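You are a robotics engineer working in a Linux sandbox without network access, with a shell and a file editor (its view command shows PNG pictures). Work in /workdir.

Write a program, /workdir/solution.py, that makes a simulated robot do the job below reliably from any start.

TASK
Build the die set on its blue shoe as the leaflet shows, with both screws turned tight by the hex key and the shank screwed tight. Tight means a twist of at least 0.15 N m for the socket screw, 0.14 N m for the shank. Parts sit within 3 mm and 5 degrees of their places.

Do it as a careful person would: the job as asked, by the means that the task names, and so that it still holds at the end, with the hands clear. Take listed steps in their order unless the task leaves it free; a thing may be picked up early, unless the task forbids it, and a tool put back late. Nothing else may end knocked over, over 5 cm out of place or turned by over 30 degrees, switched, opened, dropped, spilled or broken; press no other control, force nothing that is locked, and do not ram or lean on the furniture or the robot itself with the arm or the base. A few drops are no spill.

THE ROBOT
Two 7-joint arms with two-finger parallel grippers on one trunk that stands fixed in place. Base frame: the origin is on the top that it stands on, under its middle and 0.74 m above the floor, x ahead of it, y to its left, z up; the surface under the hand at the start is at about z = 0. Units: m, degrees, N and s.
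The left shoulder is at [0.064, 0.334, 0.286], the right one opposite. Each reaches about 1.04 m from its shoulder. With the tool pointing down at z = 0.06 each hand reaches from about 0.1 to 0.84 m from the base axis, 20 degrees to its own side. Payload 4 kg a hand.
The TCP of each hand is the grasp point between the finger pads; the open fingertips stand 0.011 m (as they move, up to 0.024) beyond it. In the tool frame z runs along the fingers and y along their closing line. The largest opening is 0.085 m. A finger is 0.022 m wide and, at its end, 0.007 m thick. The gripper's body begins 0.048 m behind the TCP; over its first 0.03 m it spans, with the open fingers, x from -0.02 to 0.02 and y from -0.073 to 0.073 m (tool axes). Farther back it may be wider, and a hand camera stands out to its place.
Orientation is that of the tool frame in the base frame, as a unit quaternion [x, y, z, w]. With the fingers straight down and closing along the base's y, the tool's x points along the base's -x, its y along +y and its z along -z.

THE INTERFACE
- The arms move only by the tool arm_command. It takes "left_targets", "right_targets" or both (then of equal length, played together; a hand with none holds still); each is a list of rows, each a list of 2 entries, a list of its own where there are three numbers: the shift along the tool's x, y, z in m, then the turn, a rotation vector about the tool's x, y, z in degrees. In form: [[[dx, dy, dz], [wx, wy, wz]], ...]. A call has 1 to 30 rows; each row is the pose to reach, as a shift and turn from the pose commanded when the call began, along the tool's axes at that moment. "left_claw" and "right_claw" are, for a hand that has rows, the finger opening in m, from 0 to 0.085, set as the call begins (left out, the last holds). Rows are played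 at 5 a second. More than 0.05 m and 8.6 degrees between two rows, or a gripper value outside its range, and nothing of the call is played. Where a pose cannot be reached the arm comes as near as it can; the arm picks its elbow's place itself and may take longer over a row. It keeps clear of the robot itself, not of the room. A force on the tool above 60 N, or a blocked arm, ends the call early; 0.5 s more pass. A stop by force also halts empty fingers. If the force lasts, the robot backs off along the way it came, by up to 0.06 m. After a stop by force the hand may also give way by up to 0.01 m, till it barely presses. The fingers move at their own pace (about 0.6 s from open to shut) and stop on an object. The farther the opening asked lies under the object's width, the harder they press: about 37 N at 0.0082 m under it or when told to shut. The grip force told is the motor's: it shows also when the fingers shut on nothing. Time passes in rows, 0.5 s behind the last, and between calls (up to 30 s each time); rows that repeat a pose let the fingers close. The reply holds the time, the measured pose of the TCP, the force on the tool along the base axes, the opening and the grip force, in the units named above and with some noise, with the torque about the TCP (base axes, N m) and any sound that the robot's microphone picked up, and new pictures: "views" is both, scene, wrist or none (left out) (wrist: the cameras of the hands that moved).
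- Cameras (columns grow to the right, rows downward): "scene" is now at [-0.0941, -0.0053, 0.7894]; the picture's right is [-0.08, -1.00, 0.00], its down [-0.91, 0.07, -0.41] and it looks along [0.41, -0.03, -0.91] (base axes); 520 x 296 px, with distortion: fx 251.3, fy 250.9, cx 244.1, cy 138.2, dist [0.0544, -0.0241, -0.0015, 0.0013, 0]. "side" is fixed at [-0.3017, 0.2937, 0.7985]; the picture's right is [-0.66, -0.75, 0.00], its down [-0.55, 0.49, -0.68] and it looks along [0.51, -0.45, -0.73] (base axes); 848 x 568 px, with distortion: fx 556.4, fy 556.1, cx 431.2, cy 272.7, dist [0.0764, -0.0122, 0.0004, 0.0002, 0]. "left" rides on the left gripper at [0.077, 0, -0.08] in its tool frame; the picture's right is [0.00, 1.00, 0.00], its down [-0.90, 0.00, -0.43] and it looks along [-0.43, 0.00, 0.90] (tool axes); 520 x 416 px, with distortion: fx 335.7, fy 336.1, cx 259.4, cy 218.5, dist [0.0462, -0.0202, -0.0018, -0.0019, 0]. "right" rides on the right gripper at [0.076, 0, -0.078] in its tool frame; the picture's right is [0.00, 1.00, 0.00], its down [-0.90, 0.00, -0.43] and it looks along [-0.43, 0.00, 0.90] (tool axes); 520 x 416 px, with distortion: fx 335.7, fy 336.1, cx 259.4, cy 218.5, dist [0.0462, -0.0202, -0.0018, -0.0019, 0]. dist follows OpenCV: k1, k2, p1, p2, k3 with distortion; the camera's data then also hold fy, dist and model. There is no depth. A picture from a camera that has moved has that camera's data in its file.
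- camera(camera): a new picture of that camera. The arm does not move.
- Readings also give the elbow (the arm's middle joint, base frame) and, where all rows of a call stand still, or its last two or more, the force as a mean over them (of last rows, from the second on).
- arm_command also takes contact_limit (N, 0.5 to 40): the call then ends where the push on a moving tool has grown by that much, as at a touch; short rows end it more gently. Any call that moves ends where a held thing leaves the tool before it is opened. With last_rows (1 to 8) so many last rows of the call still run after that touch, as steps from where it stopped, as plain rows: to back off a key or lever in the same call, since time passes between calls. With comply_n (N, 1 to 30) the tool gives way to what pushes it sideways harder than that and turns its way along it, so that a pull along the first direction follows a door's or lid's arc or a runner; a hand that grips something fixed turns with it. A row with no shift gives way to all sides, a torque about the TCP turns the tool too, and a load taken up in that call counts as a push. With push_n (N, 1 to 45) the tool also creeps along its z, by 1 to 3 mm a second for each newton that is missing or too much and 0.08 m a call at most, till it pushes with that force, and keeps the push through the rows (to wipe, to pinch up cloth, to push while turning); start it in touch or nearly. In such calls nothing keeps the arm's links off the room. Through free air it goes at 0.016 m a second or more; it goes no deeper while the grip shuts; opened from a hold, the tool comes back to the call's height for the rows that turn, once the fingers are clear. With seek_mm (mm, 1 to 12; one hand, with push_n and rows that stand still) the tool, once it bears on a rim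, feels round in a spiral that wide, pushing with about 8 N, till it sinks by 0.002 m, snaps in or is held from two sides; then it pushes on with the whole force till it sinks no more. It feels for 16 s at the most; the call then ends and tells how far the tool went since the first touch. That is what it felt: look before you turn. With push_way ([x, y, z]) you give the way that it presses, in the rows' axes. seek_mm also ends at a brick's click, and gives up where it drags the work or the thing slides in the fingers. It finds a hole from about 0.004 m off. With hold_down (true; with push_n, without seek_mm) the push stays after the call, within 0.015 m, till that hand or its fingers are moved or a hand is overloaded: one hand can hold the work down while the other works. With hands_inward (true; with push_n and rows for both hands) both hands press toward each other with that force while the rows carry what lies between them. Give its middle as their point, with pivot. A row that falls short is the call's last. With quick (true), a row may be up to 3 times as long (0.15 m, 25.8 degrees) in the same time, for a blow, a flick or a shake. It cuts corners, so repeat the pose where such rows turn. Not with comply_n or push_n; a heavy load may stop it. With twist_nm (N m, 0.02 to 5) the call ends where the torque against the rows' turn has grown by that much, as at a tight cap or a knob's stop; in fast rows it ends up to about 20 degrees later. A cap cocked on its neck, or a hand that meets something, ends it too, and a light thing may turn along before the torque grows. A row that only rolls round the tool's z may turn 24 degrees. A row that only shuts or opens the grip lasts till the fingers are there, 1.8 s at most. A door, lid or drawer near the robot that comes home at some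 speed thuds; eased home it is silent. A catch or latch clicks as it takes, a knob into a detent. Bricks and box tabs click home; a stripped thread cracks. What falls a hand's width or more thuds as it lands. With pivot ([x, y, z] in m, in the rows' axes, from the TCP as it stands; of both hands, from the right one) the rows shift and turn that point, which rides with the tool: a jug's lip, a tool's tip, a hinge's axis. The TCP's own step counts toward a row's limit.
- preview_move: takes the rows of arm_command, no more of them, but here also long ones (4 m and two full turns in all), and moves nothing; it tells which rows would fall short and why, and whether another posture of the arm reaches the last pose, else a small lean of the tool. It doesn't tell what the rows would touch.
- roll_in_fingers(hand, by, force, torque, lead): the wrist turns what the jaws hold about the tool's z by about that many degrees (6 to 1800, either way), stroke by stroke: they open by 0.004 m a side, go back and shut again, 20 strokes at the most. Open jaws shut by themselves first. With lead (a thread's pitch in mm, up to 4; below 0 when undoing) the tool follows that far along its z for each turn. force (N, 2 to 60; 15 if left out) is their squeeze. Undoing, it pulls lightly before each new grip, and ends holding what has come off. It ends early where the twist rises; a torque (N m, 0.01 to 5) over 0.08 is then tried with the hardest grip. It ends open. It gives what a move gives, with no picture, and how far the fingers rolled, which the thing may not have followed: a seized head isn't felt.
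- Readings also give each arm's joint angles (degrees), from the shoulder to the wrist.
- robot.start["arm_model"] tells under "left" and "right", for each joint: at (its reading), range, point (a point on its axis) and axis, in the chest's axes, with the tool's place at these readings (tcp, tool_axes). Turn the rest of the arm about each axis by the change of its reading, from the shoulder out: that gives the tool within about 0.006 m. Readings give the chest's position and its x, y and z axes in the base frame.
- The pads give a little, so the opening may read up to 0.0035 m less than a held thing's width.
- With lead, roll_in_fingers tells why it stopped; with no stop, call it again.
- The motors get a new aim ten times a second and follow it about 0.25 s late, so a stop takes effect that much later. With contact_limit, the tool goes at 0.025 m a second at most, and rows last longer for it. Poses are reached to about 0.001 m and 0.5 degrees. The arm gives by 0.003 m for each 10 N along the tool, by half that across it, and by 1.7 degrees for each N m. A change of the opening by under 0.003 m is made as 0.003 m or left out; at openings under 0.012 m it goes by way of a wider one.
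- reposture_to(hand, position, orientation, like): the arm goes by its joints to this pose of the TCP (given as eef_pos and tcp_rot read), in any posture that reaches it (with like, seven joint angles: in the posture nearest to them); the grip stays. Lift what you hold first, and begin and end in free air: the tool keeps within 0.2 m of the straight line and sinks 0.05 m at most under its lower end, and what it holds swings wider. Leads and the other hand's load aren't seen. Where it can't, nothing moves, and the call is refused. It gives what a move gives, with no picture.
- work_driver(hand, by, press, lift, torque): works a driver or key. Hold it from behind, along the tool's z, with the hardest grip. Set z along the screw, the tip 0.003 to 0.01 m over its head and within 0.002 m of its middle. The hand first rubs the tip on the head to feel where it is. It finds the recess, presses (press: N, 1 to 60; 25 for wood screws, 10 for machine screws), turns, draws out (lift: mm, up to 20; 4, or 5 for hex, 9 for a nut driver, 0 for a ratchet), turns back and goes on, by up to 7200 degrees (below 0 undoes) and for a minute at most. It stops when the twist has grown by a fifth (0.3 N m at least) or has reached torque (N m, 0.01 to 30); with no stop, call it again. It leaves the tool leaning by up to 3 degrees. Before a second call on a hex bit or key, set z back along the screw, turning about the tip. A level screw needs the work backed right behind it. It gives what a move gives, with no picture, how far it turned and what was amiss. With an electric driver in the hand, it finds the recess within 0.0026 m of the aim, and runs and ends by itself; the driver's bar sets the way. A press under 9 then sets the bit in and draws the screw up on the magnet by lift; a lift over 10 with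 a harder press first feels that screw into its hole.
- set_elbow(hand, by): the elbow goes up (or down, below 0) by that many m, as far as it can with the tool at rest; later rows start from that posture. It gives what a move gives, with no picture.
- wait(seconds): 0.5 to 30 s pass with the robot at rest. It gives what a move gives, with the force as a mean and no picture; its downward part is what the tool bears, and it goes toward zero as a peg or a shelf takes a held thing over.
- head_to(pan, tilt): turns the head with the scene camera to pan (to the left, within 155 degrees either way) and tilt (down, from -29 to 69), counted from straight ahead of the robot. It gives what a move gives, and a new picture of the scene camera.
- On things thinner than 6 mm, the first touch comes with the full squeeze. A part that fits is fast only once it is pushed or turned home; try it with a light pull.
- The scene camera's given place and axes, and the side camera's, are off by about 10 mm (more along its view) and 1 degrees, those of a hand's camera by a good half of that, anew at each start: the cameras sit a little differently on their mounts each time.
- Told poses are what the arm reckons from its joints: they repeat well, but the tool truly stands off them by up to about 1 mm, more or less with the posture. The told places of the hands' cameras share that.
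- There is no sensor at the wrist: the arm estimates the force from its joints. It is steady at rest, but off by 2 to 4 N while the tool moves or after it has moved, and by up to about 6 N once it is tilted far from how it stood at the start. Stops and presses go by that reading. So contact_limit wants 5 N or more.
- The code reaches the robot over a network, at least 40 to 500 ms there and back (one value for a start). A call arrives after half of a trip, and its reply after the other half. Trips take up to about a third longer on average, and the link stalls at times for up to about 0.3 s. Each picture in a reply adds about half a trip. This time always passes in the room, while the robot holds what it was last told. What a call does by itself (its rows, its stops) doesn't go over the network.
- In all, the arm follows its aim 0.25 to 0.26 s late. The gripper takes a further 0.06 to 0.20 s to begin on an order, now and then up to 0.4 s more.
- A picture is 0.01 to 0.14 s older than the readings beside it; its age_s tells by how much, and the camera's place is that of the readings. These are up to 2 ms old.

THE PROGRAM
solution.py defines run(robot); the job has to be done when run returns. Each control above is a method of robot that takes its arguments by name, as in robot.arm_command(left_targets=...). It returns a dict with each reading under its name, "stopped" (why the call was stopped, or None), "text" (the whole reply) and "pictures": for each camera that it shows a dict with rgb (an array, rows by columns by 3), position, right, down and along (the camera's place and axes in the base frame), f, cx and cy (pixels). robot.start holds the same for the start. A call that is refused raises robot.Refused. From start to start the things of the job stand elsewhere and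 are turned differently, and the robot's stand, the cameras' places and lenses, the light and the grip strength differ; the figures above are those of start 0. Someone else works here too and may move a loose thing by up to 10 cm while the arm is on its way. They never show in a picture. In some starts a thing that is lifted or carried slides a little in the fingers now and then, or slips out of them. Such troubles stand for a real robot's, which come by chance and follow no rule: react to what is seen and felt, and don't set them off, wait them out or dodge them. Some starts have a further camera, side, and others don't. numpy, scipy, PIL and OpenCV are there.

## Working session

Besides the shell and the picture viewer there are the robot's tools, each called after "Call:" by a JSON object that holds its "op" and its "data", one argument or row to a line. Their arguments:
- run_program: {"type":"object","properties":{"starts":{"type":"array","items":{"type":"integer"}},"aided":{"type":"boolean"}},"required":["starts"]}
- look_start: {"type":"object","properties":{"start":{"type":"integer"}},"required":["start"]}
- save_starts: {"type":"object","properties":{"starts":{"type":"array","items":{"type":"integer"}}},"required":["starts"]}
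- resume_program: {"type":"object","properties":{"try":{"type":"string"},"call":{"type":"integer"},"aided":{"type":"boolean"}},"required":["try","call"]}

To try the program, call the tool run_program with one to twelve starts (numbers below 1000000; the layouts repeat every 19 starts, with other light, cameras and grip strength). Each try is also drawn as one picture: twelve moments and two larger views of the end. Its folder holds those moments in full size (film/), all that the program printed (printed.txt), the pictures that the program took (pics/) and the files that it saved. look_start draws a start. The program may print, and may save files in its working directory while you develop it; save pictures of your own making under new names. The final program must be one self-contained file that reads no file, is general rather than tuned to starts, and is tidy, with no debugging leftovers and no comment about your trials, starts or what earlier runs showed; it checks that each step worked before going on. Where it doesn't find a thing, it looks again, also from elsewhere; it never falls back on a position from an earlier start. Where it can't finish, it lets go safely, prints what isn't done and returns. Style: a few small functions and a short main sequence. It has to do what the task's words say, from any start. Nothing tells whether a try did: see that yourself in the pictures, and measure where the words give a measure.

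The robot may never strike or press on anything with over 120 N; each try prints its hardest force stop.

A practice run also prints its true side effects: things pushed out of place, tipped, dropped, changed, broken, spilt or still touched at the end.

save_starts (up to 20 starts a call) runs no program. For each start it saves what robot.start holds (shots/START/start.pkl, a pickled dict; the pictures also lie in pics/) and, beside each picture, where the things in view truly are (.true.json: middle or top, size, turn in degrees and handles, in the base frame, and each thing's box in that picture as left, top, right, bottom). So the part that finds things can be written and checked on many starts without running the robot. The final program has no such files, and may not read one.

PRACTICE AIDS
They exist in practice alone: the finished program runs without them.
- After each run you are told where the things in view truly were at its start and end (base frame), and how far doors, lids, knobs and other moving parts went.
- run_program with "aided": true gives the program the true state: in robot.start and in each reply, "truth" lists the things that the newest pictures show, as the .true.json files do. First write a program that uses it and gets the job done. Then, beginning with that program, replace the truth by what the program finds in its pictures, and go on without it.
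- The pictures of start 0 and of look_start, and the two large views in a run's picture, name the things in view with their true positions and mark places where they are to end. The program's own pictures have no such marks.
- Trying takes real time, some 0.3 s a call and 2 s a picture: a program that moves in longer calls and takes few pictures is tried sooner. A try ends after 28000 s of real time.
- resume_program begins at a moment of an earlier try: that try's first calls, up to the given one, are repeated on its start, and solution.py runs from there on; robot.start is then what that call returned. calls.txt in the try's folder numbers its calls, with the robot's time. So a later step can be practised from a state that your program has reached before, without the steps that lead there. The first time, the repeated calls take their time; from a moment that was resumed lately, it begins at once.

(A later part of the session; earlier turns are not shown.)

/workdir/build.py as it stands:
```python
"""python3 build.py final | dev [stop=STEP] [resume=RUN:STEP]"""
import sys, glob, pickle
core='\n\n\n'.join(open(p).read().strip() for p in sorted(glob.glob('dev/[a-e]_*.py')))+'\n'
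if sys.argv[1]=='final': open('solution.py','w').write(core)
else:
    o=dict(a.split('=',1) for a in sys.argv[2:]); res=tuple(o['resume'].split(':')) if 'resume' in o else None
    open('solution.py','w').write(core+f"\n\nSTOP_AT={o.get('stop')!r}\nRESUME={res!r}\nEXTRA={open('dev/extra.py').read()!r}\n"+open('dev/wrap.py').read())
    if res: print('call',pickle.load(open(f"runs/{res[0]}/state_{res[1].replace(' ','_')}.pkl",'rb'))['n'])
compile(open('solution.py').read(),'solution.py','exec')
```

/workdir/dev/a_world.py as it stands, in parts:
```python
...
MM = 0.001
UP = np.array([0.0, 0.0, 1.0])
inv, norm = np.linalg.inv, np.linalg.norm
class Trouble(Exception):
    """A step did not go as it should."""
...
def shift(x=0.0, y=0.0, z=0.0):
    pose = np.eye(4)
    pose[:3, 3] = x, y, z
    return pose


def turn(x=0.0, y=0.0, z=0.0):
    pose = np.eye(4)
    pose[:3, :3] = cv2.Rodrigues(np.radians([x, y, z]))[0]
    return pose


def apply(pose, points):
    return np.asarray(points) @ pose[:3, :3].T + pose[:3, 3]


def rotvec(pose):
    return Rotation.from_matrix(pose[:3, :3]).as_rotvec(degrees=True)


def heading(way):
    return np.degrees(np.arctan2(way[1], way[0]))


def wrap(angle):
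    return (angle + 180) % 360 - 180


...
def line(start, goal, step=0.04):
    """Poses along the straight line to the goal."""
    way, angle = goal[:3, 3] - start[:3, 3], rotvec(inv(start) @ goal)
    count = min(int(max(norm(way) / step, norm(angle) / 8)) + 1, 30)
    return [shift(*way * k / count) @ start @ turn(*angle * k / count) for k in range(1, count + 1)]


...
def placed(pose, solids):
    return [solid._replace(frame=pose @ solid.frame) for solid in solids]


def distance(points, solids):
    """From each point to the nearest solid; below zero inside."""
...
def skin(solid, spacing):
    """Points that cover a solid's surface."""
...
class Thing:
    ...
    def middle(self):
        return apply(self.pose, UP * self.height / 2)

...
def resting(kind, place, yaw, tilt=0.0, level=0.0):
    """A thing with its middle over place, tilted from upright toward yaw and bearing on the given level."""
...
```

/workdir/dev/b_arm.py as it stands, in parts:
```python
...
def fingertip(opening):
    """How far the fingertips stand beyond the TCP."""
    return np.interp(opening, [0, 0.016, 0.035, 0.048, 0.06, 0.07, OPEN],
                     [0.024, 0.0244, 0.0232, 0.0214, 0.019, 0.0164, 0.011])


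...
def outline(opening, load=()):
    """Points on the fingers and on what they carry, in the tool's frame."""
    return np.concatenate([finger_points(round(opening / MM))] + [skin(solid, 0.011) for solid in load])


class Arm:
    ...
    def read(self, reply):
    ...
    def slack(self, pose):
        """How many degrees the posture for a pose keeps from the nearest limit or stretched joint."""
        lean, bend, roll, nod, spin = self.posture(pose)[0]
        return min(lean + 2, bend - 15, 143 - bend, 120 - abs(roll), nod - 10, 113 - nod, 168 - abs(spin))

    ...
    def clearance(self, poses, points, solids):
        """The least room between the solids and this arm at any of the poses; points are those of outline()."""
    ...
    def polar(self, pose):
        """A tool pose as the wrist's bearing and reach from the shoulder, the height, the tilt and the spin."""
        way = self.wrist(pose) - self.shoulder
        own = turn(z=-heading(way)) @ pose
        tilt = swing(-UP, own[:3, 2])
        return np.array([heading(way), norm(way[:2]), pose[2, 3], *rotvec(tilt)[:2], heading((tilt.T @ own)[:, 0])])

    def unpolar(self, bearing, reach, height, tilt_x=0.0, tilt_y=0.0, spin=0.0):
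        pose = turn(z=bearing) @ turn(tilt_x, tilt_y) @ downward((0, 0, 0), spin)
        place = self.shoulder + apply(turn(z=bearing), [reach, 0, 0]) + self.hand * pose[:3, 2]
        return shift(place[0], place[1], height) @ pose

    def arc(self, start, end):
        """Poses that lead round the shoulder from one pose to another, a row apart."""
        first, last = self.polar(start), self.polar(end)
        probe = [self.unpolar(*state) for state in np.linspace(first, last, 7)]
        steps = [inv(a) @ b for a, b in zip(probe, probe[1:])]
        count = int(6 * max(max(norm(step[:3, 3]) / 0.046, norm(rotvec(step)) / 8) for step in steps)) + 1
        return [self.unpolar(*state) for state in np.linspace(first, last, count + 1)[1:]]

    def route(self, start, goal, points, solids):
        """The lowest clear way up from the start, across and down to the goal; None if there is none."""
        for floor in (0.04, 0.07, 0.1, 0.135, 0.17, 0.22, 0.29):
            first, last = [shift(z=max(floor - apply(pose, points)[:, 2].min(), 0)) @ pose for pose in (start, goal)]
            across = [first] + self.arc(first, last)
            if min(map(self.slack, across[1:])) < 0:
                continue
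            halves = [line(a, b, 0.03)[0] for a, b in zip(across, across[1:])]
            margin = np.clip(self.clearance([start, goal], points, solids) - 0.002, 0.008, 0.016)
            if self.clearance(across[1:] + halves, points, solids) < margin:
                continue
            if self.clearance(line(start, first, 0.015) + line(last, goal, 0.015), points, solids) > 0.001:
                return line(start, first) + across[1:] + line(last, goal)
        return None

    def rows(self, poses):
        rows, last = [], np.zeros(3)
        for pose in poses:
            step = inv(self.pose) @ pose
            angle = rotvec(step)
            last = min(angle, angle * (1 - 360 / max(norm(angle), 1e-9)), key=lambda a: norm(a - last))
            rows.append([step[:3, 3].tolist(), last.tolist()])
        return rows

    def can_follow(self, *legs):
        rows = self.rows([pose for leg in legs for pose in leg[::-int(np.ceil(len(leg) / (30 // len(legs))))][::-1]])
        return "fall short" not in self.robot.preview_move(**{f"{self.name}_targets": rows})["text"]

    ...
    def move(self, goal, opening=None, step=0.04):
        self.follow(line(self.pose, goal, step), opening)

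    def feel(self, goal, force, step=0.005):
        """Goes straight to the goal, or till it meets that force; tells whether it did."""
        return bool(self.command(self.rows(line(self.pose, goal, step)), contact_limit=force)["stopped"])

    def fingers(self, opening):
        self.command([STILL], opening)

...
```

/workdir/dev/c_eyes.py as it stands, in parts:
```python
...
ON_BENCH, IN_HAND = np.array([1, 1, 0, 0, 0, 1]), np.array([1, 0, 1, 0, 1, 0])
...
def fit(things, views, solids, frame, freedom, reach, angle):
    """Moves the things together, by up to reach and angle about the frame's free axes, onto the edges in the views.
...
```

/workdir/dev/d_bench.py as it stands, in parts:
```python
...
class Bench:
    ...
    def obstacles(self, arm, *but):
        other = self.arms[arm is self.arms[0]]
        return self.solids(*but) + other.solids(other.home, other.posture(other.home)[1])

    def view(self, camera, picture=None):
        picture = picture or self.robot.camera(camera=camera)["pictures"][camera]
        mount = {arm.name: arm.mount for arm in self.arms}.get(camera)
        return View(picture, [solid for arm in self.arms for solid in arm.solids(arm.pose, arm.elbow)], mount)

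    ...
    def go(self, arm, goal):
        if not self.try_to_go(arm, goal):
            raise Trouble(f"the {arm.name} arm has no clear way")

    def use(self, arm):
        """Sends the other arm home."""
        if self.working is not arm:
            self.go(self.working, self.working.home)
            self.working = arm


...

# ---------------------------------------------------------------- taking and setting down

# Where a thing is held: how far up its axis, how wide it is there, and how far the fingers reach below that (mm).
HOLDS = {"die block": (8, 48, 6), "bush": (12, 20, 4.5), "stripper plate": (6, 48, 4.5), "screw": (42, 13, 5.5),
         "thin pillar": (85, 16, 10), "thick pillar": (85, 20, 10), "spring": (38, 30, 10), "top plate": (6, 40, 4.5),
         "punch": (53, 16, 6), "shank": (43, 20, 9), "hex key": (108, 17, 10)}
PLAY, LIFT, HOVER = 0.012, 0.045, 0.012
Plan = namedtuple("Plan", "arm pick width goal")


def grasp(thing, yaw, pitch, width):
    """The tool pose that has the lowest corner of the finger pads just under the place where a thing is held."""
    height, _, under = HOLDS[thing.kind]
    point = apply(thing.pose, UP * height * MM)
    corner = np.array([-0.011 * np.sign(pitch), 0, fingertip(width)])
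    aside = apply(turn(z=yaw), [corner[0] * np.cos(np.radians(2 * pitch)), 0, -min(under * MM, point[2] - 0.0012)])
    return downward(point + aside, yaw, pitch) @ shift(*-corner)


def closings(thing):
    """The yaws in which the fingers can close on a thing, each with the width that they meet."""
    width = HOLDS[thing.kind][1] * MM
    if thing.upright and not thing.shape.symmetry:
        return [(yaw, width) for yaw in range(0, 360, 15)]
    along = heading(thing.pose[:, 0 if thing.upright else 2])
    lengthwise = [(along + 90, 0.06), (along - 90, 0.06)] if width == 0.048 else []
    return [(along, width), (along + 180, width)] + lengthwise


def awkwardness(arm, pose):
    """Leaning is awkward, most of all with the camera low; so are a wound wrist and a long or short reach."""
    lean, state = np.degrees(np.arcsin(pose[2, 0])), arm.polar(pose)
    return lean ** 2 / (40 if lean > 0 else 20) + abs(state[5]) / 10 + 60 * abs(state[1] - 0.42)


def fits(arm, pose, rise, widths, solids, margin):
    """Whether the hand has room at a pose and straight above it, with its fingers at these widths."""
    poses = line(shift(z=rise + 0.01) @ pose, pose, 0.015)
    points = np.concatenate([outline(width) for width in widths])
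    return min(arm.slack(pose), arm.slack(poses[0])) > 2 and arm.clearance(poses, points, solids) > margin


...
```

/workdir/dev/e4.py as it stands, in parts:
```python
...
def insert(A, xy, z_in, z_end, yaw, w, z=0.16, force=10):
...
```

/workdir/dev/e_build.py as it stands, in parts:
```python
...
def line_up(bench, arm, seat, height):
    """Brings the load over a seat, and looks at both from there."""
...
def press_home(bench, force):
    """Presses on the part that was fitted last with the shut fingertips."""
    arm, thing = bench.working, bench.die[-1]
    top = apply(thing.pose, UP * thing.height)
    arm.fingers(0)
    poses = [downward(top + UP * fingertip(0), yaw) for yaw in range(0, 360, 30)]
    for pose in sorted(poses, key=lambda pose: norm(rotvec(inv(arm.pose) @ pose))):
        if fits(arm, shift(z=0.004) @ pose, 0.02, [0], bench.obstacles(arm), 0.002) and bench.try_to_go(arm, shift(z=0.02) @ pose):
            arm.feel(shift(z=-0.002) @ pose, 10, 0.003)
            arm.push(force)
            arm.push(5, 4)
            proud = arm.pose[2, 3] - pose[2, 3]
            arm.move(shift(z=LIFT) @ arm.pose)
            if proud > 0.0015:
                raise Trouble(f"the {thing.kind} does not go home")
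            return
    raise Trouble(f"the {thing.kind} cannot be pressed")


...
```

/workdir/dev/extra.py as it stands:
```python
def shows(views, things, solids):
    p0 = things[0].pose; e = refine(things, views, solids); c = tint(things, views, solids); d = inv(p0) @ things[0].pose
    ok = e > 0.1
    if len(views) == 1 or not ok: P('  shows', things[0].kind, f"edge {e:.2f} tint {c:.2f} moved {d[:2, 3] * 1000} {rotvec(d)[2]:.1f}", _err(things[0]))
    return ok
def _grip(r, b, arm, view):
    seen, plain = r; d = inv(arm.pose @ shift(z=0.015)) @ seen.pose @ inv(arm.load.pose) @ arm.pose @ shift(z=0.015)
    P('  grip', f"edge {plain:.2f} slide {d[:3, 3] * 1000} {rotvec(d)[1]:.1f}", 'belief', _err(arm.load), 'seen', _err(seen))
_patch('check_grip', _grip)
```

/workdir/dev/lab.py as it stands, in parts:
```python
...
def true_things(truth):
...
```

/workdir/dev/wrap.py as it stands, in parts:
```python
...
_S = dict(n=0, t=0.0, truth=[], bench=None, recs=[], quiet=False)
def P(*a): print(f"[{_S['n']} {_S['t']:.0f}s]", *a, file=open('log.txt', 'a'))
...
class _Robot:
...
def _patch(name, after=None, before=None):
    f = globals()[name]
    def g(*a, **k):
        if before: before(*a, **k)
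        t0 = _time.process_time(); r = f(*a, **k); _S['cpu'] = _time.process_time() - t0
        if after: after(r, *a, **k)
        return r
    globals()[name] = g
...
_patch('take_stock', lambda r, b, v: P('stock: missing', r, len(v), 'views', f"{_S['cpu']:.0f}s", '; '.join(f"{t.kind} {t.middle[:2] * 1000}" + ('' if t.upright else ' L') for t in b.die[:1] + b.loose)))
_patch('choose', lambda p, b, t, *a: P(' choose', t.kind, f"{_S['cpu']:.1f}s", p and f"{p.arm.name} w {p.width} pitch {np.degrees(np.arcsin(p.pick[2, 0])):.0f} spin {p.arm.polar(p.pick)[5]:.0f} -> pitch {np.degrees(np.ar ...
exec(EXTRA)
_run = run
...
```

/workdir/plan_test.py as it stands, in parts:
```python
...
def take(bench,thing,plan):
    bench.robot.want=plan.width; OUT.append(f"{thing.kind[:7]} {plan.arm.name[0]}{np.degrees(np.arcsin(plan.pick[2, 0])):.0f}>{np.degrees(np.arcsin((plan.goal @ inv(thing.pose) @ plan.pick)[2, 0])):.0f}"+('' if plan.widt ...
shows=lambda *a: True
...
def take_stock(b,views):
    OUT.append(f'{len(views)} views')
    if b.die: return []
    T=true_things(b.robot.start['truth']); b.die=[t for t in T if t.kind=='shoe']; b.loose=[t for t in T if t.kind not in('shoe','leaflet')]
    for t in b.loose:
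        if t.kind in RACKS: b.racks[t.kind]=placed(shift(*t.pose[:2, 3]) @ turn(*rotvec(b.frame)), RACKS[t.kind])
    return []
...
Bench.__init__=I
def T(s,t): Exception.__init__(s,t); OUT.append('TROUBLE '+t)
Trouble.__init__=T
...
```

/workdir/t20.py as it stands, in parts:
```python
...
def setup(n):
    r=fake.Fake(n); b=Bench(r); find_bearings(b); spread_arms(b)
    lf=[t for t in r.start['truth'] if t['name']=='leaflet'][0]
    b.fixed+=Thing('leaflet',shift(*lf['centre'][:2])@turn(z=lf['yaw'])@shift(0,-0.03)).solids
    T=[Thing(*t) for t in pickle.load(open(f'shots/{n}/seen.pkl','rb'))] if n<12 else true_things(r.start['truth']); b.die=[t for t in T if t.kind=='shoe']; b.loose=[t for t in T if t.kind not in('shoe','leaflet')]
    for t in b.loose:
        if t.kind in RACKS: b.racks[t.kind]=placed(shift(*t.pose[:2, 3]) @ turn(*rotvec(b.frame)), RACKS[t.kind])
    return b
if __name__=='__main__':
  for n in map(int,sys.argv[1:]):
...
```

```bash
cd /workdir && python3 - <<'EOF'
s=open('dev/d_bench.py').read()
i=s.index('# ---------------------------------------------------------------- taking and setting down')
s=s[:i]+'''# ---------------------------------------------------------------- taking and setting down

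# Where a thing is held: how far up its axis, how wide it is there, and how far the fingers reach below that (mm).
HOLDS = {"die block": (8, 48, 6), "bush": (12, 20, 4.5), "stripper plate": (6, 48, 4.5), "screw": (42, 13, 5.5),
         "thin pillar": (85, 16, 10), "thick pillar": (85, 20, 10), "spring": (38, 30, 10), "top plate": (6, 40, 4.5),
         "punch": (53, 16, 6), "shank": (43, 20, 9), "hex key": (108, 16, 10)}
PLAY, LIFT, HOVER = 0.009, 0.045, 0.012
Grasp = namedtuple("Grasp", "pick grip width bother")
Plan = namedtuple("Plan", "arm grasp opening goal")


def closings(thing, anyhow):
    """How the fingers can close on a thing: the height on its axis and the width there (mm), and the tool's yaw."""
    height, width, _ = HOLDS[thing.kind]
    if thing.upright and not thing.shape.symmetry:
        return [(height, width, yaw) for yaw in range(0, 360, 15)]
    ways, length = [(height, width, 0)] + [(height, 60, 90)] * (width == 48), thing.height / MM
    if anyhow and not thing.upright:
        ways += [(length / 2, length, 90)] * int(length < 70)
        for height in (0.55 * length, 0.2 * length):
            body = min(thing.shape.solids, key=lambda solid: distance(UP * height * MM, [solid]))
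            ways.append((height, 2 * body.half[1] / MM, 0))
    along = heading(thing.pose[:, 0 if thing.upright else 2])
    return [(height, width, along + yaw + flip) for height, width, yaw in ways for flip in (0, 180)]


def grasps(thing, pitches, anyhow):
    """Tool poses with the lowest corner of the pads just under a hold. A rod that is only to be got out of a tight
    place may also be taken askew, so that the closing fingers turn it, or with the hand leaning to one side."""
    twists = list(product((0, 20, -20), (0, 10, -10))) if anyhow and not thing.upright else [(0, 0)]
    for (height, width, yaw), pitch, (skew, roll) in product(closings(thing, anyhow), pitches, twists):
        point, corner = apply(thing.pose, UP * height * MM), [-0.011 * np.sign(pitch), 0, fingertip(width * MM)]
        under = min(HOLDS[thing.kind][2] * MM, point[2] - 0.0012 - 0.0003 * abs(roll))
        hand = (turn(z=yaw) @ shift(corner[0] * np.cos(np.radians(2 * pitch)), 0, -under) @ turn(x=180 + roll)
                @ turn(y=pitch) @ shift(*np.negative(corner)))
        if not (roll and width > 25):
            yield Grasp(shift(*point) @ turn(z=skew) @ hand, inv(shift(*point) @ hand) @ thing.pose, width * MM,
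                        abs(skew) + abs(roll) + 5 * (width != HOLDS[thing.kind][1]))


def span(thing, grasp):
    """How wide the fingers have to be to come down round a thing."""
    points = np.concatenate([skin(solid, 0.004) for solid in thing.solids])
    own = apply(inv(grasp.pick), points - np.outer([0, 0.005, 0.01, 0.02], UP)[:, None])
    between = (abs(own[..., 0]) < 0.013) & (own[..., 2] < fingertip(grasp.width) + 0.002)
    return 2 * abs(own[..., 1][between]).max(initial=grasp.width / 2)


def awkwardness(arm, pose):
    """Leaning is awkward, most of all with the camera low; so are a wound wrist and a long or short reach."""
    lean, state = np.degrees(np.arcsin(pose[2, 0])), arm.polar(pose)
    return lean ** 2 / (40 if lean > 0 else 20) + abs(state[5]) / 10 + 60 * abs(state[1] - 0.42)


def room(arm, pose, rise, opening, solids):
    """How much room the hand has at a pose and straight above it; none if the arm cannot be there."""
    poses = line(shift(z=rise + 0.01) @ pose, pose, 0.015)
    if min(arm.slack(pose), arm.slack(poses[0])) < 2:
        return 0.0
    return arm.clearance(poses, outline(opening), solids)


def plans(bench, thing, goals, rise, pitches, anyhow=False):
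    """The ways to take a thing and bring it, from rise above, down to one of the goals; the easiest first."""
    def cost(arm, grasp):
        lean = np.degrees(np.arcsin((goals[0] @ inv(grasp.grip))[2, 0]))
        return (awkwardness(arm, grasp.pick) + lean ** 2 / (40 if lean > 0 else 10) + grasp.bother
                + 10 * (arm is not bench.working))

    picks = [(arm, grasp) for grasp in grasps(thing, pitches, anyhow) for arm in bench.arms
             if (goals[0] @ inv(grasp.grip))[2, 2] < -0.2 and arm.slack(grasp.pick) > 2]
    picks.sort(key=lambda pick: cost(*pick))
    solids, measured = {arm: bench.obstacles(arm, thing) for arm in bench.arms}, {}
    for (least, most), (index, (arm, grasp)) in product([(0.007, 9), (0.003, 0.007), (0.0005, 0.003)], enumerate(picks)):
        if index not in measured:
            opening = span(thing, grasp) + PLAY - 0.003 * anyhow
            measured[index] = opening, room(arm, grasp.pick, LIFT, opening, solids[arm])
        opening, free = measured[index]
        if not least < free <= most:
            continue
        for goal in sorted(goals, key=lambda goal: awkwardness(arm, goal @ inv(grasp.grip))):
            place = goal @ inv(grasp.grip)
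            if room(arm, place, rise, grasp.width + PLAY, solids[arm]) > 0.001:
                load = outline(grasp.width, placed(grasp.grip, thing.shape.solids))
                carry = arm.route(shift(z=LIFT) @ grasp.pick, shift(z=rise) @ place, load, solids[arm])
                if carry:
                    yield Plan(arm, grasp, opening, goal), carry + [place]
                    break


def choose(bench, *task):
    """The easiest plan that the robot can follow, or None."""
    for plan, carry in islice(plans(bench, *task), 25):
        bench.use(plan.arm)
        way = bench.way(plan.arm, shift(z=LIFT) @ plan.grasp.pick, plan.opening)
        if way and plan.arm.can_follow(way + [plan.grasp.pick], carry):
            return plan
    return None


def take(bench, thing, plan):
    arm, grasp, before = plan.arm, plan.grasp, thing.pose
    arm.fingers(plan.opening)
    bench.go(arm, shift(z=LIFT) @ grasp.pick)
    if not shows([bench.view(arm.name)], [thing], bench.solids(thing)):
        raise Trouble(f"the {thing.kind} is not where it was")
    pick = thing.pose @ inv(before) @ grasp.pick
    arm.move(shift(z=LIFT * 0.8) @ pick)
    if arm.feel(pick, 9):
        raise Trouble(f"the fingers met something on their way to the {thing.kind}")
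    arm.fingers(0)
    if not grasp.width - 0.004 < arm.opening < plan.opening - 0.004:
        raise Trouble(f"the fingers missed the {thing.kind}")
    miss = inv(arm.pose) @ pick
    arm.load, arm.grip = thing, shift(*miss[:3, 3] * [1, 0, 1]) @ turn(y=rotvec(miss)[1]) @ grasp.grip
    arm.move(shift(z=LIFT) @ arm.pose, step=0.015)


def let_go(arm, rise=LIFT):
    arm.load = None
    arm.fingers(arm.opening + PLAY)
    arm.move(shift(z=rise) @ arm.pose, step=0.02)


def check_grip(bench, arm, view):
    """Corrects the grip if the view shows that the load has slid in the fingers."""
    seen = Thing(arm.load.kind, arm.load.pose)
    plain = fit([seen], [view], [], arm.pose @ shift(z=0.015), IN_HAND, 0.005, 8)
    return seen, plain


def set_down(bench, arm, goal):
    bench.go(arm, shift(z=LIFT) @ goal @ inv(arm.grip))
    check_grip(bench, arm, bench.view(arm.name))
    arm.feel(shift(z=-0.002) @ goal @ inv(arm.grip), 7, 0.003)
    arm.load.pose = shift(z=goal[2, 3] - arm.load.pose[2, 3]) @ arm.load.pose
    let_go(arm)


def open_places(bench, thing, tilt):
    """Poses for a thing with that tilt at a few open places on the bench, the roomiest and nearest first."""
    grid = apply(bench.frame, list(product(np.arange(-0.36, 0.37, 0.02), np.arange(-0.18, 0.15, 0.02), [0.01])))
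    free = np.minimum(distance(grid, bench.solids(thing) + [arm.base for arm in bench.arms]), 0.11)
    reach = np.min([norm((grid - arm.shoulder)[:, :2], axis=1) for arm in bench.arms], axis=0)
    worth = np.where((free > 0.05) & (reach > 0.28), free - 0.08 * norm(grid - thing.middle, axis=1), -1)
    spots = [thing.middle]
    for index in np.argsort(-worth):
        if worth[index] > -1 and len(spots) < 7 and norm(grid[index] - spots, axis=1).min() > 0.06:
            spots.append(grid[index])
    return [[resting(thing.kind, spot, yaw, tilt).pose for yaw in range(0, 360, 30)] for spot in spots[1:]]


def take_for(bench, thing, goals, rise, pitches):
    """Takes a thing so that it can be brought down to one of the goals, if need be by way of an open place."""
    plan = choose(bench, thing, goals, rise, pitches)
    start, tilt = thing.pose, np.degrees(np.arccos(np.clip(thing.pose[2, 2], -1, 1)))
    for poses in [] if plan else open_places(bench, thing, tilt):
        stops = []
        for thing.pose in poses:
            stops += [thing.pose for _ in islice(plans(bench, thing, goals, rise, pitches), 2, 3)]
        thing.pose = start
        detour = stops and choose(bench, thing, stops, LIFT, range(-40, 61, 10), True)
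        if detour:
            take(bench, thing, detour)
            set_down(bench, detour.arm, detour.goal)
            plan = choose(bench, thing, goals, rise, pitches)
            break
    if not plan:
        raise Trouble(f"the {thing.kind} cannot be reached")
    take(bench, thing, plan)
    return plan


def fetch(bench, kind, goals, rise):
    """Takes a thing of that kind for one of the goals, and tells the plan. Of what lies on its side, thin pins go in
    from a leaning hand; the rest is stood up first."""
    things = [thing for thing in bench.loose if thing.kind == kind]
    if not things:
        raise Trouble(f"the {kind} was not found")
    thing = max(things, key=lambda thing: distance(thing.middle, bench.solids(thing)))
    leaning = (-20, -30, -40, 40, 50, 60)
    if not thing.upright and kind in ("screw", "punch"):
        return take_for(bench, thing, goals, rise, leaning)
    if not thing.upright:
        plan = take_for(bench, thing, sum(open_places(bench, thing, 0), []), LIFT, leaning)
        set_down(bench, plan.arm, plan.goal)
    return take_for(bench, thing, goals, rise, (0,) if kind in ("hex key", "shank") else (0, 15, -15, 30, -30, 40))
'''
open('dev/d_bench.py','w').write(s)
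s=open('dev/e_build.py').read()
s=s.replace("if fits(arm, shift(z=0.004) @ pose, 0.02, [0], bench.obstacles(arm), 0.002) and","if room(arm, shift(z=0.004) @ pose, 0.02, 0, bench.obstacles(arm)) > 0.002 and")
open('dev/e_build.py','w').write(s)
s=open('plan_test.py').read()
s=s.replace("bench.robot.want=plan.width;","bench.robot.want=plan.grasp.width; g=plan.grasp;").replace("plan.pick[2, 0]","g.pick[2, 0]").replace("(plan.goal @ inv(thing.pose) @ plan.pick)","(plan.goal @ inv(g.grip))").replace("""+('' if plan.width!=0.06 else 'L'))""","""+(f'b{g.bother}' if g.bother else '')+(lambda r:f' r{r*1000:.1f}' if r<0.007 else '')(room(plan.arm,g.pick,LIFT,plan.opening,bench.obstacles(plan.arm,thing))))""")
s=s.replace("T=true_things(b.robot.start['truth']);","T=[Thing(*t) for t in pickle.load(open(f'shots/{n}/seen.pkl','rb'))] if n<12 else true_things(b.robot.start['truth']);")
open('plan_test.py','w').write(s)
s=open('dev/wrap.py').read()
a=s.index("_patch('choose'"); z=s.index("exec(EXTRA)")
s=s[:a]+'''_patch('choose', lambda p, b, t, *a: P(' choose', t.kind, f"{_S['cpu']:.1f}s", p and f"{p.arm.name} w {p.grasp.width * 1000:.0f} bother {p.grasp.bother} pitch {np.degrees(np.arcsin(p.grasp.pick[2, 0])):.0f} spin {p.arm.polar(p.grasp.pick)[5]:.0f} -> pitch {np.degrees(np.arcsin((p.goal @ inv(p.grasp.grip))[2, 0])):.0f} spin {p.arm.polar(p.goal @ inv(p.grasp.grip))[5]:.0f}"))
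'''+s[z:]
open('dev/wrap.py','w').write(s)
EOF
(timeout 560 python3 plan_test.py 0 1 2 3 4 5 12 13 14 > /tmp/a.txt 2>&1 &  timeout 560 python3 plan_test.py 6 7 8 9 10 11 15 16 17 18 > /tmp/b.txt 2>&1; wait); cat /tmp/a.txt /tmp/b.txt | sed 's/-0/0/g; s/ \([lr]\)0>0/ \1/g'
```

```text
Stopped because the screw cannot be reached. Not done: second screw, tightening the screws, thin pillar, thick pillar, first spring, second spring, top plate, punch, shank.
0 264s 1141 rows 24 views, die blo l15>15, bush r, strippe r-30>-30b5, screw r-40>46, TROUBLE the screw cannot be reached, 18 views, TROUBLE the screw cannot be reached, 18 views, TROUBLE the screw cannot be reached
1 132s 1645 rows 20 views, die blo l, bush l, strippe l15>15, screw lb25 r3.3, screw l-30>56, screw l20>20b15, screw l-20>66, hex key l20>20, hex key l, thin pi l, thick p l, spring r, spring l, top pla l, punch l, shank l, shank l-30>76, shank l
2 20s 1538 rows 24 views, die blo rb5, bush l, strippe l15>15, screw lb10, screw l-30>56, screw l-20>66 r6.4, hex key l, thin pi l, thick p l, spring l, spring l, top pla r, punch r, shank r, shank l-30>76, shank l
3 23s 1576 rows 24 views, die blo lb5, bush l, strippe r, screw l-20>66, screw lb5, screw l-30>56, hex key r, thin pi r, thick p r, spring r, spring r, top pla r, punch r, shank r, shank r-30>76, shank r
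4 34s 1682 rows 24 views, die blo r, bush r, strippe r, screw r-40>46 r2.1, screw lb30 r3.2, screw l-30>56, hex key l, thin pi l, thick p l, spring r, spring r-15>-15, top pla r, punch l, punch l-40>46, shank l, shank r-40>66, shank r
5 22s 1424 rows 24 views, die blo r15>15, bush r, strippe r30>30, screw r-30>56, screw rb30 r3.1, screw r-30>56, hex key r, thin pi r, thick p r, spring r, spring r, top pla l, punch l, shank l-30>76, shank l
12 32s 1666 rows 24 views, die blo lb5, bush r, strippe rb5, screw l10>10, screw l-30>56, screw lb5 r3.9, screw r-30>56, hex key r, thin pi r, thick p r, spring r, spring r, top pla r, punch r, shank rb5, shank r-30>76, shank r
13 17s 1523 rows 24 views, die blo r, bush r, strippe r, screw lb5, screw l-30>56, screw lb5, screw r-30>56, hex key r, thin pi r, thick p r, spring r, spring l, top pla l, punch l, shank l-40>66, shank l
6 32s 1692 rows 24 views, die blo r, bush r, strippe r, screw lb15, screw r-30>56, screw lb10, screw l-20>66, hex key l, thin pi l, thick p l, spring l, spring l, top pla l, punch l, shank r, shank l-30>61, shank l
7 17s 1425 rows 24 views, die blo r, bush r, strippe l, screw lb5, screw l-30>56, screw l-30>56 r1.0, hex key r, thin pi r, thick p r, spring r, spring r, top pla r, punch r, shank rb5, shank r-30>76, shank r
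Stopped because still holding. Not done: tightening the screws, thin pillar, thick pillar, first spring, second spring, top plate, punch, shank.
8 9s 831 rows 24 views, die blo r, bush r, strippe l, screw l-20>66, screw lb5, screw l-30>56, hex key l, TROUBLE the left arm has no clear way, TROUBLE still holding
Stopped because still holding. Not done: tightening the screws, thin pillar, thick pillar, first spring, second spring, top plate, punch, shank.
9 12s 817 rows 24 views, die blo r, bush r, strippe r, screw r-30>56, screw r-10>-10b5, screw r-20>66, hex key r, TROUBLE the right arm has no clear way, TROUBLE still holding
10 21s 1604 rows 24 views, die blo r, bush l, strippe r, screw l-30>56, screw l10>10b15, screw l-30>56, hex key l, thin pi l, thick p l, spring l, spring l, top pla l, punch l, shank l, shank l-30>76, shank l
Stopped because still holding. Not done: tightening the screws, thin pillar, thick pillar, first spring, second spring, top plate, punch, shank.
11 9s 855 rows 24 views, die blo r, bush r, strippe r, screw lb5, screw l-30>56, screw l-30>56, hex key l, TROUBLE the left arm has no clear way, TROUBLE still holding
15 14s 1519 rows 24 views, die blo rb5, bush r, strippe r15>15, screw l20>20b10, screw r-30>56, screw l-20>66, hex key r, thin pi r, thick p r, spring r, spring r, top pla r, punch r, shank r-30>76, shank r
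16 20s 1749 rows 24 views, die blo r15>15, bush r, strippe l, screw l10>10b5, screw r-30>56, screw lb15, screw l40>-46, hex key l, thin pi l, thick p l, spring r30>30, spring r, top pla r, punch l, shank r-30>76, shank r
17 14s 1665 rows 24 views, die blo r, bush l, strippe r, screw l-20>66, screw lb25, screw l-20>66, hex key l, thin pi l, thick p l, spring r, spring r, top pla l15>15, punch l, shank r50>-56, shank r
18 22s 1765 rows 24 views, die blo r, bush l, strippe r, screw l10>10, screw l-30>56, screw rb5, screw l-30>56, hex key l, thin pi l, thick p l, spring r, spring r, top pla r15>15, punch r, shank r, shank l-30>76, shank l
```

```bash
cd /workdir && cat > t26.py <<'EOF'
exec(open('t20.py').read().split("if __name__")[0])
b=setup(0)
t=[t for t in b.loose if t.kind=='screw']; t=min(t,key=lambda t:t.middle[1]); print(t.middle,heading(t.pose[:,2]))
named=[(u.kind,u.solids) for u in b.loose+b.die if u is not t]+[('rack'+k[:3],v) for k,v in b.racks.items()]+[('fixed%d'%i,[s]) for i,s in enumerate(b.fixed)]
R=[]
for g in grasps(t,range(-40,61,10),True):
    for arm in b.arms:
        if arm.slack(g.pick)>2:
            o=span(t,g)+0.006; R.append((room(arm,g.pick,LIFT,o,b.obstacles(arm,t)),arm,g,o))
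R.sort(key=lambda r:-r[0])
for r,arm,g,o in R[:10]:
    load = outline(g.width, placed(g.grip, t.shape.solids))
    print('%.1f'%(r*1000),arm.name,g.width,g.bother,'pitch %.0f'%np.degrees(np.arcsin(g.pick[2,0])),'open %.1f'%(o*1000),'slack %.0f'%arm.slack(g.pick), 'up',[round(arm.clearance([shift(z=z)@g.pick],load,b.obstacles(arm,t))*1000) for z in (0.045,0.07,0.1,0.13,0.16)], bool(arm.route(arm.home,shift(z=LIFT)@g.pick,outline(o),b.obstacles(arm))))
EOF
python3 t26.py; cat >> plan_test.py <<'EOF'
EOF
python3 - <<'EOF'
s=open('/workdir/plan_test.py').read()
s=s.replace("OUT.append('TROUBLE '+t)","OUT.append('TROUBLE '+t+' @'+'/'.join(f'{f.name}:{f.lineno}' for f in traceback.extract_stack()[-4:-1]))")
open('/workdir/plan_test.py','w').write(s)
EOF
python3 plan_test.py 8 9 11 | grep -o 'TROUBLE.*'; grep -n "" dev/e_build.py | sed -n 74,96p
```

```text
[ 0.302 -0.475  0.006] -104.80000000000001
31.9 right 0.013000000000000001 10 pitch 39 open 19.8 slack 17 up [34, 48, 41, 45, 61] True
31.4 right 0.013000000000000001 10 pitch 49 open 19.7 slack 13 up [34, 46, 40, 45, 61] True
31.1 right 0.013000000000000001 10 pitch -29 open 19.8 slack 30 up [34, 47, 41, 45, 61] True
30.0 right 0.013000000000000001 10 pitch -39 open 19.8 slack 35 up [34, 48, 41, 45, 61] True
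29.3 right 0.013000000000000001 30 pitch -29 open 21.4 slack 22 up [25, 43, 29, 33, 53] True
29.3 right 0.013000000000000001 30 pitch 29 open 21.4 slack 22 up [25, 43, 29, 33, 53] True
29.1 right 0.013000000000000001 30 pitch -20 open 21.4 slack 20 up [25, 43, 29, 33, 53] True
28.8 right 0.013000000000000001 30 pitch -29 open 21.8 slack 35 up [37, 36, 40, 50, 70] True
28.8 right 0.013000000000000001 30 pitch 49 open 21.8 slack 11 up [37, 45, 39, 50, 68] True
28.7 right 0.013000000000000001 30 pitch -39 open 21.8 slack 42 up [37, 41, 39, 50, 69] True
TROUBLE the left arm has no clear way @tighten_screws:87/line_up:10/go:53, TROUBLE still holding @run:145/carry_out:134/recover:121
TROUBLE the right arm has no clear way @tighten_screws:87/line_up:10/go:53, TROUBLE still holding @run:145/carry_out:134/recover:121
TROUBLE the left arm has no clear way @tighten_screws:87/line_up:10/go:53, TROUBLE still holding @run:145/carry_out:134/recover:121
74:        reply = arm.read(arm.robot.roll_in_fingers(hand=arm.name, by=1440, force=20, torque=0.25, lead=2))
75:        if "twist" in reply["text"]:
76:            return
77:
78:
79:def tighten_screws(bench):
80:    screws = [thing for thing in bench.die if thing.kind == "screw"]
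81:    goals = [screws[0].pose @ shift(z=screws[0].height) @ turn(z=yaw) for yaw in range(0, 360, 20)]
82:    plan = fetch(bench, "hex key", goals, HOVER + 0.005)
83:    arm, stand = plan.arm, shift(z=-LIFT) @ plan.arm.load.pose
84:    head = inv(screws[0].pose) @ plan.goal
85:    for screw in screws:
86:        for _ in range(4):
87:            line_up(bench, arm, inv(bench.die[0].pose) @ screw.pose @ head, 0.001)
88:            reply = arm.read(arm.robot.work_driver(hand=arm.name, by=3600, press=10, lift=5, torque=0.3))
89:            sunk = screw.pose[2, 3] + screw.height - arm.load.pose[2, 3]
90:            arm.move(shift(z=sunk + 0.015) @ arm.pose, step=0.01)
91:            if "twist" in reply["text"]:
92:                break
93:        screw.pose = shift(z=-0.01) @ screw.pose
94:    bench.go(arm, shift(z=LIFT) @ stand @ inv(arm.grip))
95:    check_grip(bench, arm, bench.view(arm.name))
96:    arm.feel(stand @ inv(arm.grip), 8, 0.004)
```

```bash
cd /workdir && sed -i 's/t=min(t,key=lambda t:t.middle\[1\])/t=max(t,key=lambda t:t.middle[1])/' t26.py && python3 t26.py
```

```text
[ 0.198 -0.37   0.006] -168.8
10.4 left 0.008 35 pitch 0 open 27.4 slack 38 up [16, 17, 22, 24, 24] False
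8.1 left 0.013000000000000001 30 pitch -10 open 22.3 slack 29 up [20, 26, 26, 31, 31] False
5.3 left 0.008 15 pitch 0 open 19.7 slack 39 up [5, 5, 5, 5, 5] False
5.1 left 0.008 5 pitch 0 open 19.0 slack 12 up [5, 4, 4, 3, 3] False
5.1 left 0.008 25 pitch 0 open 26.9 slack 12 up [5, 4, 4, 3, 3] False
5.1 left 0.008 25 pitch 0 open 26.9 slack 12 up [5, 4, 4, 3, 3] False
5.1 left 0.008 25 pitch -10 open 26.9 slack 23 up [15, 18, 18, 31, 46] False
4.5 left 0.008 15 pitch -10 open 19.3 slack 38 up [14, 18, 18, 31, 35] False
3.6 left 0.013000000000000001 30 pitch 0 open 22.3 slack 38 up [8, 8, 8, 7, 8] False
3.6 left 0.008 5 pitch -10 open 19.0 slack 11 up [13, 18, 18, 31, 43] False
```

```bash
cd /workdir && python3 - <<'EOF'
s=open('dev/b_arm.py').read()
a=s.index('    def route(self'); z=s.index('    def rows(self')
s=s[:a]+'''    def route(self, start, goal, points, solids):
        """A low and roomy way up from the start, across and down to the goal, if need be with the arm drawn in
        on the way; None if there is none."""
        best, most = None, 0.003
        for drawn_in, floor in product((False, True), (0.04, 0.07, 0.1, 0.135, 0.17, 0.22, 0.29)):
            first, last = [shift(z=max(floor - apply(pose, points)[:, 2].min(), 0)) @ pose for pose in (start, goal)]
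            stops = [first, last]
            if drawn_in:
                near, far = sorted(map(self.polar, stops), key=lambda state: state[1])
                bearing, _, height, *attitude = 0.3 * near + 0.7 * far
                stops.insert(1, self.unpolar(bearing, 0.38, height, *attitude))
            across = [pose for a, b in zip(stops, stops[1:]) for pose in self.arc(a, b)]
            if min(map(self.slack, across)) < 0:
                continue
            halves = [line(a, b, 0.03)[0] for a, b in zip([first] + across, across)]
            free = self.clearance(across + halves, points, solids)
            if free > most and self.clearance(line(start, first, 0.015) + line(last, goal, 0.015), points, solids) > 0.001:
                best, most = line(start, first) + across + line(last, goal), free + 0.002
            if most > 0.017:
                break
        return best

'''+s[z:]
open('dev/b_arm.py','w').write(s)

s=open('dev/e_build.py').read()
old=s[s.index('    head = inv(screws[0].pose) @ plan.goal'):s.index('            reply = arm.read(arm.robot.work_driver')]
new='''    for screw in screws:
        heads = [screw.pose @ shift(z=screw.height) @ turn(z=yaw) for yaw in range(0, 360, 20)]
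        heads.sort(key=lambda head: norm(rotvec(inv(arm.load.pose) @ head)))
        head = next(head for head in heads if room(arm, head @ inv(arm.grip), HOVER, arm.opening, bench.obstacles(arm)) > 0.005)
        for _ in range(4):
            line_up(bench, arm, inv(bench.die[0].pose) @ head, 0.001)
'''
s=s.replace(old,new)
open('dev/e_build.py','w').write(s)
EOF
(timeout 560 python3 plan_test.py 0 1 4  > /tmp/a.txt 2>&1 &  timeout 560 python3 plan_test.py 8 9 11 14 > /tmp/b.txt 2>&1; wait); cat /tmp/a.txt /tmp/b.txt | sed 's/-0/0/g; s/ \([lr]\)0>0/ \1/g'
```

```text
0 26s 1680 rows 24 views, die blo l15>15, bush r, strippe r-15>-15b5, screw r-40>46, screw lb35, screw l-30>56, hex key r, thin pi l, thick p l, spring l, spring l, top pla l, punch l, shank l, shank r-40>66, shank r
1 152s 1603 rows 20 views, die blo l, bush l, strippe l15>15, screw lb25 r3.3, screw l-30>56, screw l40>40b25, screw l-30>56, hex key l, thin pi l, thick p l, spring r, spring l, top pla l, punch l, shank l, shank l-30>76, shank l
4 33s 1675 rows 24 views, die blo r, bush r, strippe r, screw r-40>46 r2.1, screw lb30 r3.2, screw l-30>56, hex key l, thin pi l, thick p l, spring r, spring r-15>-15, top pla r, punch l, punch l-40>46, shank l, shank r-40>66, shank r
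8 18s 1490 rows 24 views, die blo r, bush r, strippe l, screw l-20>66, screw lb5, screw l-30>56, hex key l, thin pi l, thick p l, spring r, spring r, top pla r, punch r, shank r-30>76, shank l
9 23s 1498 rows 24 views, die blo r, bush r, strippe r, screw r-30>56, screw r-10>-10b5, screw r-20>66, hex key r, thin pi l, thick p l, spring l, spring r, top pla r, punch r, shank r, shank r-30>76, shank r
11 14s 1513 rows 24 views, die blo r, bush r, strippe r, screw lb5, screw l-30>56, screw l-30>56, hex key l, thin pi l, thick p l, spring r40>40, spring r, top pla l, punch l, shank l-30>76, shank l
14 25s 1659 rows 24 views, die blo l, bush l, strippe l, screw r-30>56, screw r-10>-10, screw l-30>56 r5.7, hex key r, thin pi l, thick p l, spring l, spring l, top pla r, punch r, shank r, shank l-40>66, shank l
```

```bash
cd /workdir && python3 build.py dev
```

```text
(no output)
```

Call:
{"op": "run_program", "data": {
  "starts": [2,3,11,13],
  "aided": true
}}

```text
start 2: the program ran to its end; ended at 1262 s after 537 calls; force stops 0; side effects: none; picture: runs/014_start2/film.png
truly, at the start (base frame, m): thin pillar middle [0.295, -0.159, 0.056], turned -90.0 degrees; thick pillar middle [0.295, -0.199, 0.056], turned -90.0 degrees; die block middle [0.453, 0.023, 0.008], turned -36.0 degrees; die bush middle [0.2, -0.097, 0.008], turned 77.0 degrees; stripper plate middle [0.121, -0.027, 0.006], turned -52.0 degrees; die spring middle [0.289, 0.14, 0.025], turned -159.0 degrees; die spring middle [0.45, 0.113, 0.025], turned 84.0 degrees; top plate middle [0.24, 0.284, 0.01], turned -83.0 degrees; punch middle [0.212, -0.054, 0.028], turned 124.0 degrees; socket screw middle [0.195, -0.228, 0.005], turned 174.0 degrees; socket screw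 middle [0.222, -0.174, 0.005], turned -8.0 degrees; shank middle [0.443, -0.092, 0.016], turned -24.0 degrees; hex key middle [0.41, -0.271, 0.063], turned -90.0 degrees; leaflet middle [0.654, -0.024, 0.133], turned -92.0 degrees; carton middle [0.691, -0.365, 0.025], turned -89.0 degrees; paste tin middle [0.691, -0.472, 0.023], turned -93.0 degrees
truly, at the end (base frame, m): thin pillar middle [0.325, 0.056, 0.053], turned -72.0 degrees; thick pillar middle [0.326, -0.056, 0.053], turned -90.0 degrees; die block middle [0.325, 0.0, 0.028], turned -90.0 degrees; die bush middle [0.325, 0.0, 0.028], turned 76.0 degrees; stripper plate middle [0.325, 0.0, 0.042], turned 90.0 degrees; die spring middle [0.326, -0.056, 0.045], turned -175.0 degrees; die spring middle [0.324, 0.057, 0.045], turned 38.0 degrees; top plate middle [0.326, 0.0, 0.08], turned -89.0 degrees; punch middle [0.325, 0.0, 0.072], turned 129.0 degrees; socket screw middle [0.311, 0.021, 0.04], turned 69.0 degrees; socket screw middle [0.339, -0.021, 0.039], turned -36.0 degrees; shank middle [0.326, 0.0, 0.109], turned 154.0 degrees

start 3: the program ran to its end; ended at 1045 s after 366 calls; force stops 0; side effects: pt top is still touched; picture: runs/014_start3/film.png
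truly, at the start (base frame, m): thin pillar middle [0.295, -0.209, 0.056], turned -90.0 degrees; thick pillar middle [0.295, -0.249, 0.056], turned -90.0 degrees; die block middle [0.163, -0.105, 0.008], turned -176.0 degrees; die bush middle [0.165, 0.058, 0.008], turned -171.0 degrees; stripper plate middle [0.296, 0.291, 0.006], turned -139.0 degrees; die spring middle [0.311, 0.094, 0.025], turned -112.0 degrees; die spring middle [0.471, -0.108, 0.025], turned 28.0 degrees; top plate middle [0.429, 0.061, 0.01], turned -87.0 degrees; punch middle [0.352, -0.206, 0.028], turned -129.0 degrees; socket screw middle [0.166, -0.213, 0.005], turned 117.0 degrees; socket screw middle [0.198, -0.286, 0.005], turned -123.0 degrees; shank middle [0.488, -0.194, 0.016], turned -107.0 degrees; hex key middle [0.41, -0.321, 0.063], turned -90.0 degrees; leaflet middle [0.647, 0.005, 0.133], turned -86.0 degrees; carton middle [0.691, -0.415, 0.025], turned -89.0 degrees; paste tin middle [0.691, -0.522, 0.023], turned -93.0 degrees
truly, at the end (base frame, m): thin pillar middle [0.325, 0.006, 0.053], turned -88.0 degrees; thick pillar middle [0.325, -0.106, 0.053], turned -66.0 degrees; die block middle [0.325, -0.05, 0.028], turned -90.0 degrees; die bush middle [0.325, -0.05, 0.028], turned -169.0 degrees; stripper plate middle [0.325, -0.05, 0.042], turned -90.0 degrees; die spring middle [0.327, 0.007, 0.045], turned -110.0 degrees; die spring middle [0.326, -0.106, 0.045], turned 51.0 degrees; top plate middle [0.189, -0.686, 0.305], turned 110.0 degrees; punch middle [0.352, -0.206, 0.028], turned -129.0 degrees; socket screw middle [0.311, -0.029, 0.039], turned 139.0 degrees; socket screw middle [0.339, -0.071, 0.036], turned 10.0 degrees; shank middle [0.488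, -0.194, 0.016], turned -107.0 degrees
Stopped because still holding. Not done: top plate, punch, shank.

start 11: the program ran to its end; ended at 446 s after 227 calls; force stops 0; side effects: pt key is still touched; picture: runs/014_start11/film.png
truly, at the start (base frame, m): thin pillar middle [0.295, -0.059, 0.056], turned -90.0 degrees; thick pillar middle [0.295, -0.099, 0.056], turned -90.0 degrees; die block middle [0.221, 0.124, 0.008], turned 29.0 degrees; die bush middle [0.251, 0.003, 0.008], turned -64.0 degrees; stripper plate middle [0.319, 0.32, 0.006], turned -71.0 degrees; die spring middle [0.136, 0.403, 0.025], turned 127.0 degrees; die spring middle [0.305, 0.234, 0.025], turned -23.0 degrees; top plate middle [0.447, 0.356, 0.01], turned -55.0 degrees; punch middle [0.393, 0.199, 0.028], turned 55.0 degrees; socket screw middle [0.185, -0.218, 0.005], turned -2.0 degrees; socket screw middle [0.214, -0.114, 0.005], turned 86.0 degrees; shank middle [0.472, 0.001, 0.016], turned 111.0 degrees; hex key middle [0.41, -0.171, 0.063], turned -90.0 degrees; leaflet middle [0.649, 0.027, 0.133], turned -97.0 degrees; carton middle [0.691, -0.265, 0.025], turned -89.0 degrees; die shoe middle [0.325, 0.1, 0.021], turned -90.0 degrees
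truly, at the end (base frame, m): thin pillar middle [0.295, -0.059, 0.056], turned -90.0 degrees; thick pillar middle [0.295, -0.099, 0.056], turned -90.0 degrees; die block middle [0.325, 0.1, 0.028], turned 90.0 degrees; die bush middle [0.325, 0.1, 0.028], turned -62.0 degrees; stripper plate middle [0.325, 0.1, 0.042], turned -90.0 degrees; die spring middle [0.136, 0.403, 0.025], turned 127.0 degrees; die spring middle [0.305, 0.234, 0.025], turned -23.0 degrees; top plate middle [0.447, 0.356, 0.01], turned -55.0 degrees; punch middle [0.393, 0.199, 0.028], turned 55.0 degrees; socket screw middle [0.339, 0.079, 0.038], turned 160.0 degrees; socket screw middle [0.311, 0.121, 0.04], turned 135.0 degrees; shank middle [0.472, 0.001, 0.016], turned 111.0 degrees; hex key middle [0.338, 0.081, 0.14], turned 100.0 degrees; die shoe middle [0.325, 0.1, 0.021], turned -90.0 degrees; leaflet middle [0.649, 0.027, 0.133], turned -97.0 degrees
Stopped because still holding. Not done: tightening the screws, thin pillar, thick pillar, first spring, second spring, top plate, punch, shank.
CRASH ~~^^^^^^^^^^^^^^^
  File "solution.py", line 1120, in run
    bench.go(bench.working, bench.working.home)
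    ~~~~~~~~^^^^^^^^^^^^^^^^^^^^^^^^^^^^^^^^^^^
  File "solution.py", line 678, in go
    raise Trouble(f"the {arm.name} arm has no clear way")
<run_path>.Trouble: the left arm has no clear way

start 13: the program ran to its end; ended at 389 s after 222 calls; force stops 0; side effects: pt key is still touched; picture: runs/014_start13/film.png
truly, at the start (base frame, m): thin pillar middle [0.295, -0.109, 0.056], turned -90.0 degrees; thick pillar middle [0.295, -0.149, 0.056], turned -90.0 degrees; die block middle [0.287, 0.275, 0.008], turned -70.0 degrees; die bush middle [0.444, 0.094, 0.008], turned -110.0 degrees; stripper plate middle [0.428, 0.172, 0.006], turned -113.0 degrees; die spring middle [0.108, 0.192, 0.025], turned -129.0 degrees; die spring middle [0.438, 0.386, 0.025], turned -80.0 degrees; top plate middle [0.524, 0.401, 0.01], turned -93.0 degrees; punch middle [0.506, -0.081, 0.028], turned -137.0 degrees; socket screw middle [0.354, -0.101, 0.005], turned -37.0 degrees; socket screw middle [0.19, -0.117, 0.005], turned 165.0 degrees; shank middle [0.469, -0.017, 0.016], turned -103.0 degrees; hex key middle [0.41, -0.221, 0.063], turned -90.0 degrees; leaflet middle [0.646, 0.036, 0.133], turned -91.0 degrees; die shoe middle [0.325, 0.05, 0.021], turned -90.0 degrees; tool oil spray can middle [0.691, 0.498, 0.1], turned -93.0 degrees
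truly, at the end (base frame, m): thin pillar middle [0.295, -0.109, 0.056], turned -90.0 degrees; thick pillar middle [0.295, -0.149, 0.056], turned -90.0 degrees; die block middle [0.325, 0.05, 0.028], turned -90.0 degrees; die bush middle [0.326, 0.051, 0.028], turned -113.0 degrees; stripper plate middle [0.326, 0.05, 0.042], turned -90.0 degrees; die spring middle [0.108, 0.192, 0.025], turned -129.0 degrees; die spring middle [0.438, 0.386, 0.025], turned -80.0 degrees; top plate middle [0.524, 0.401, 0.01], turned -93.0 degrees; punch middle [0.506, -0.081, 0.028], turned -137.0 degrees; socket screw middle [0.311, 0.071, 0.04], turned 34.0 degrees; socket screw middle [0.339, 0.029, 0.04], turned 116.0 degrees; shank middle [0.469, -0.017, 0.016], turned -103.0 degrees; hex key middle [0.338, 0.03, 0.139], turned 131.0 degrees; die shoe middle [0.325, 0.05, 0.021], turned -90.0 degrees; leaflet middle [0.646, 0.036, 0.133], turned -91.0 degrees
Stopped because still holding. Not done: tightening the screws, thin pillar, thick pillar, first spring, second spring, top plate, punch, shank.
CRASH ~~^^^^^^^^^^^^^^^
  File "solution.py", line 1120, in run
    bench.go(bench.working, bench.working.home)
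    ~~~~~~~~^^^^^^^^^^^^^^^^^^^^^^^^^^^^^^^^^^^
  File "solution.py", line 678, in go
    raise Trouble(f"the {arm.name} arm has no clear way")
<run_path>.Trouble: the left arm has no clear way
```

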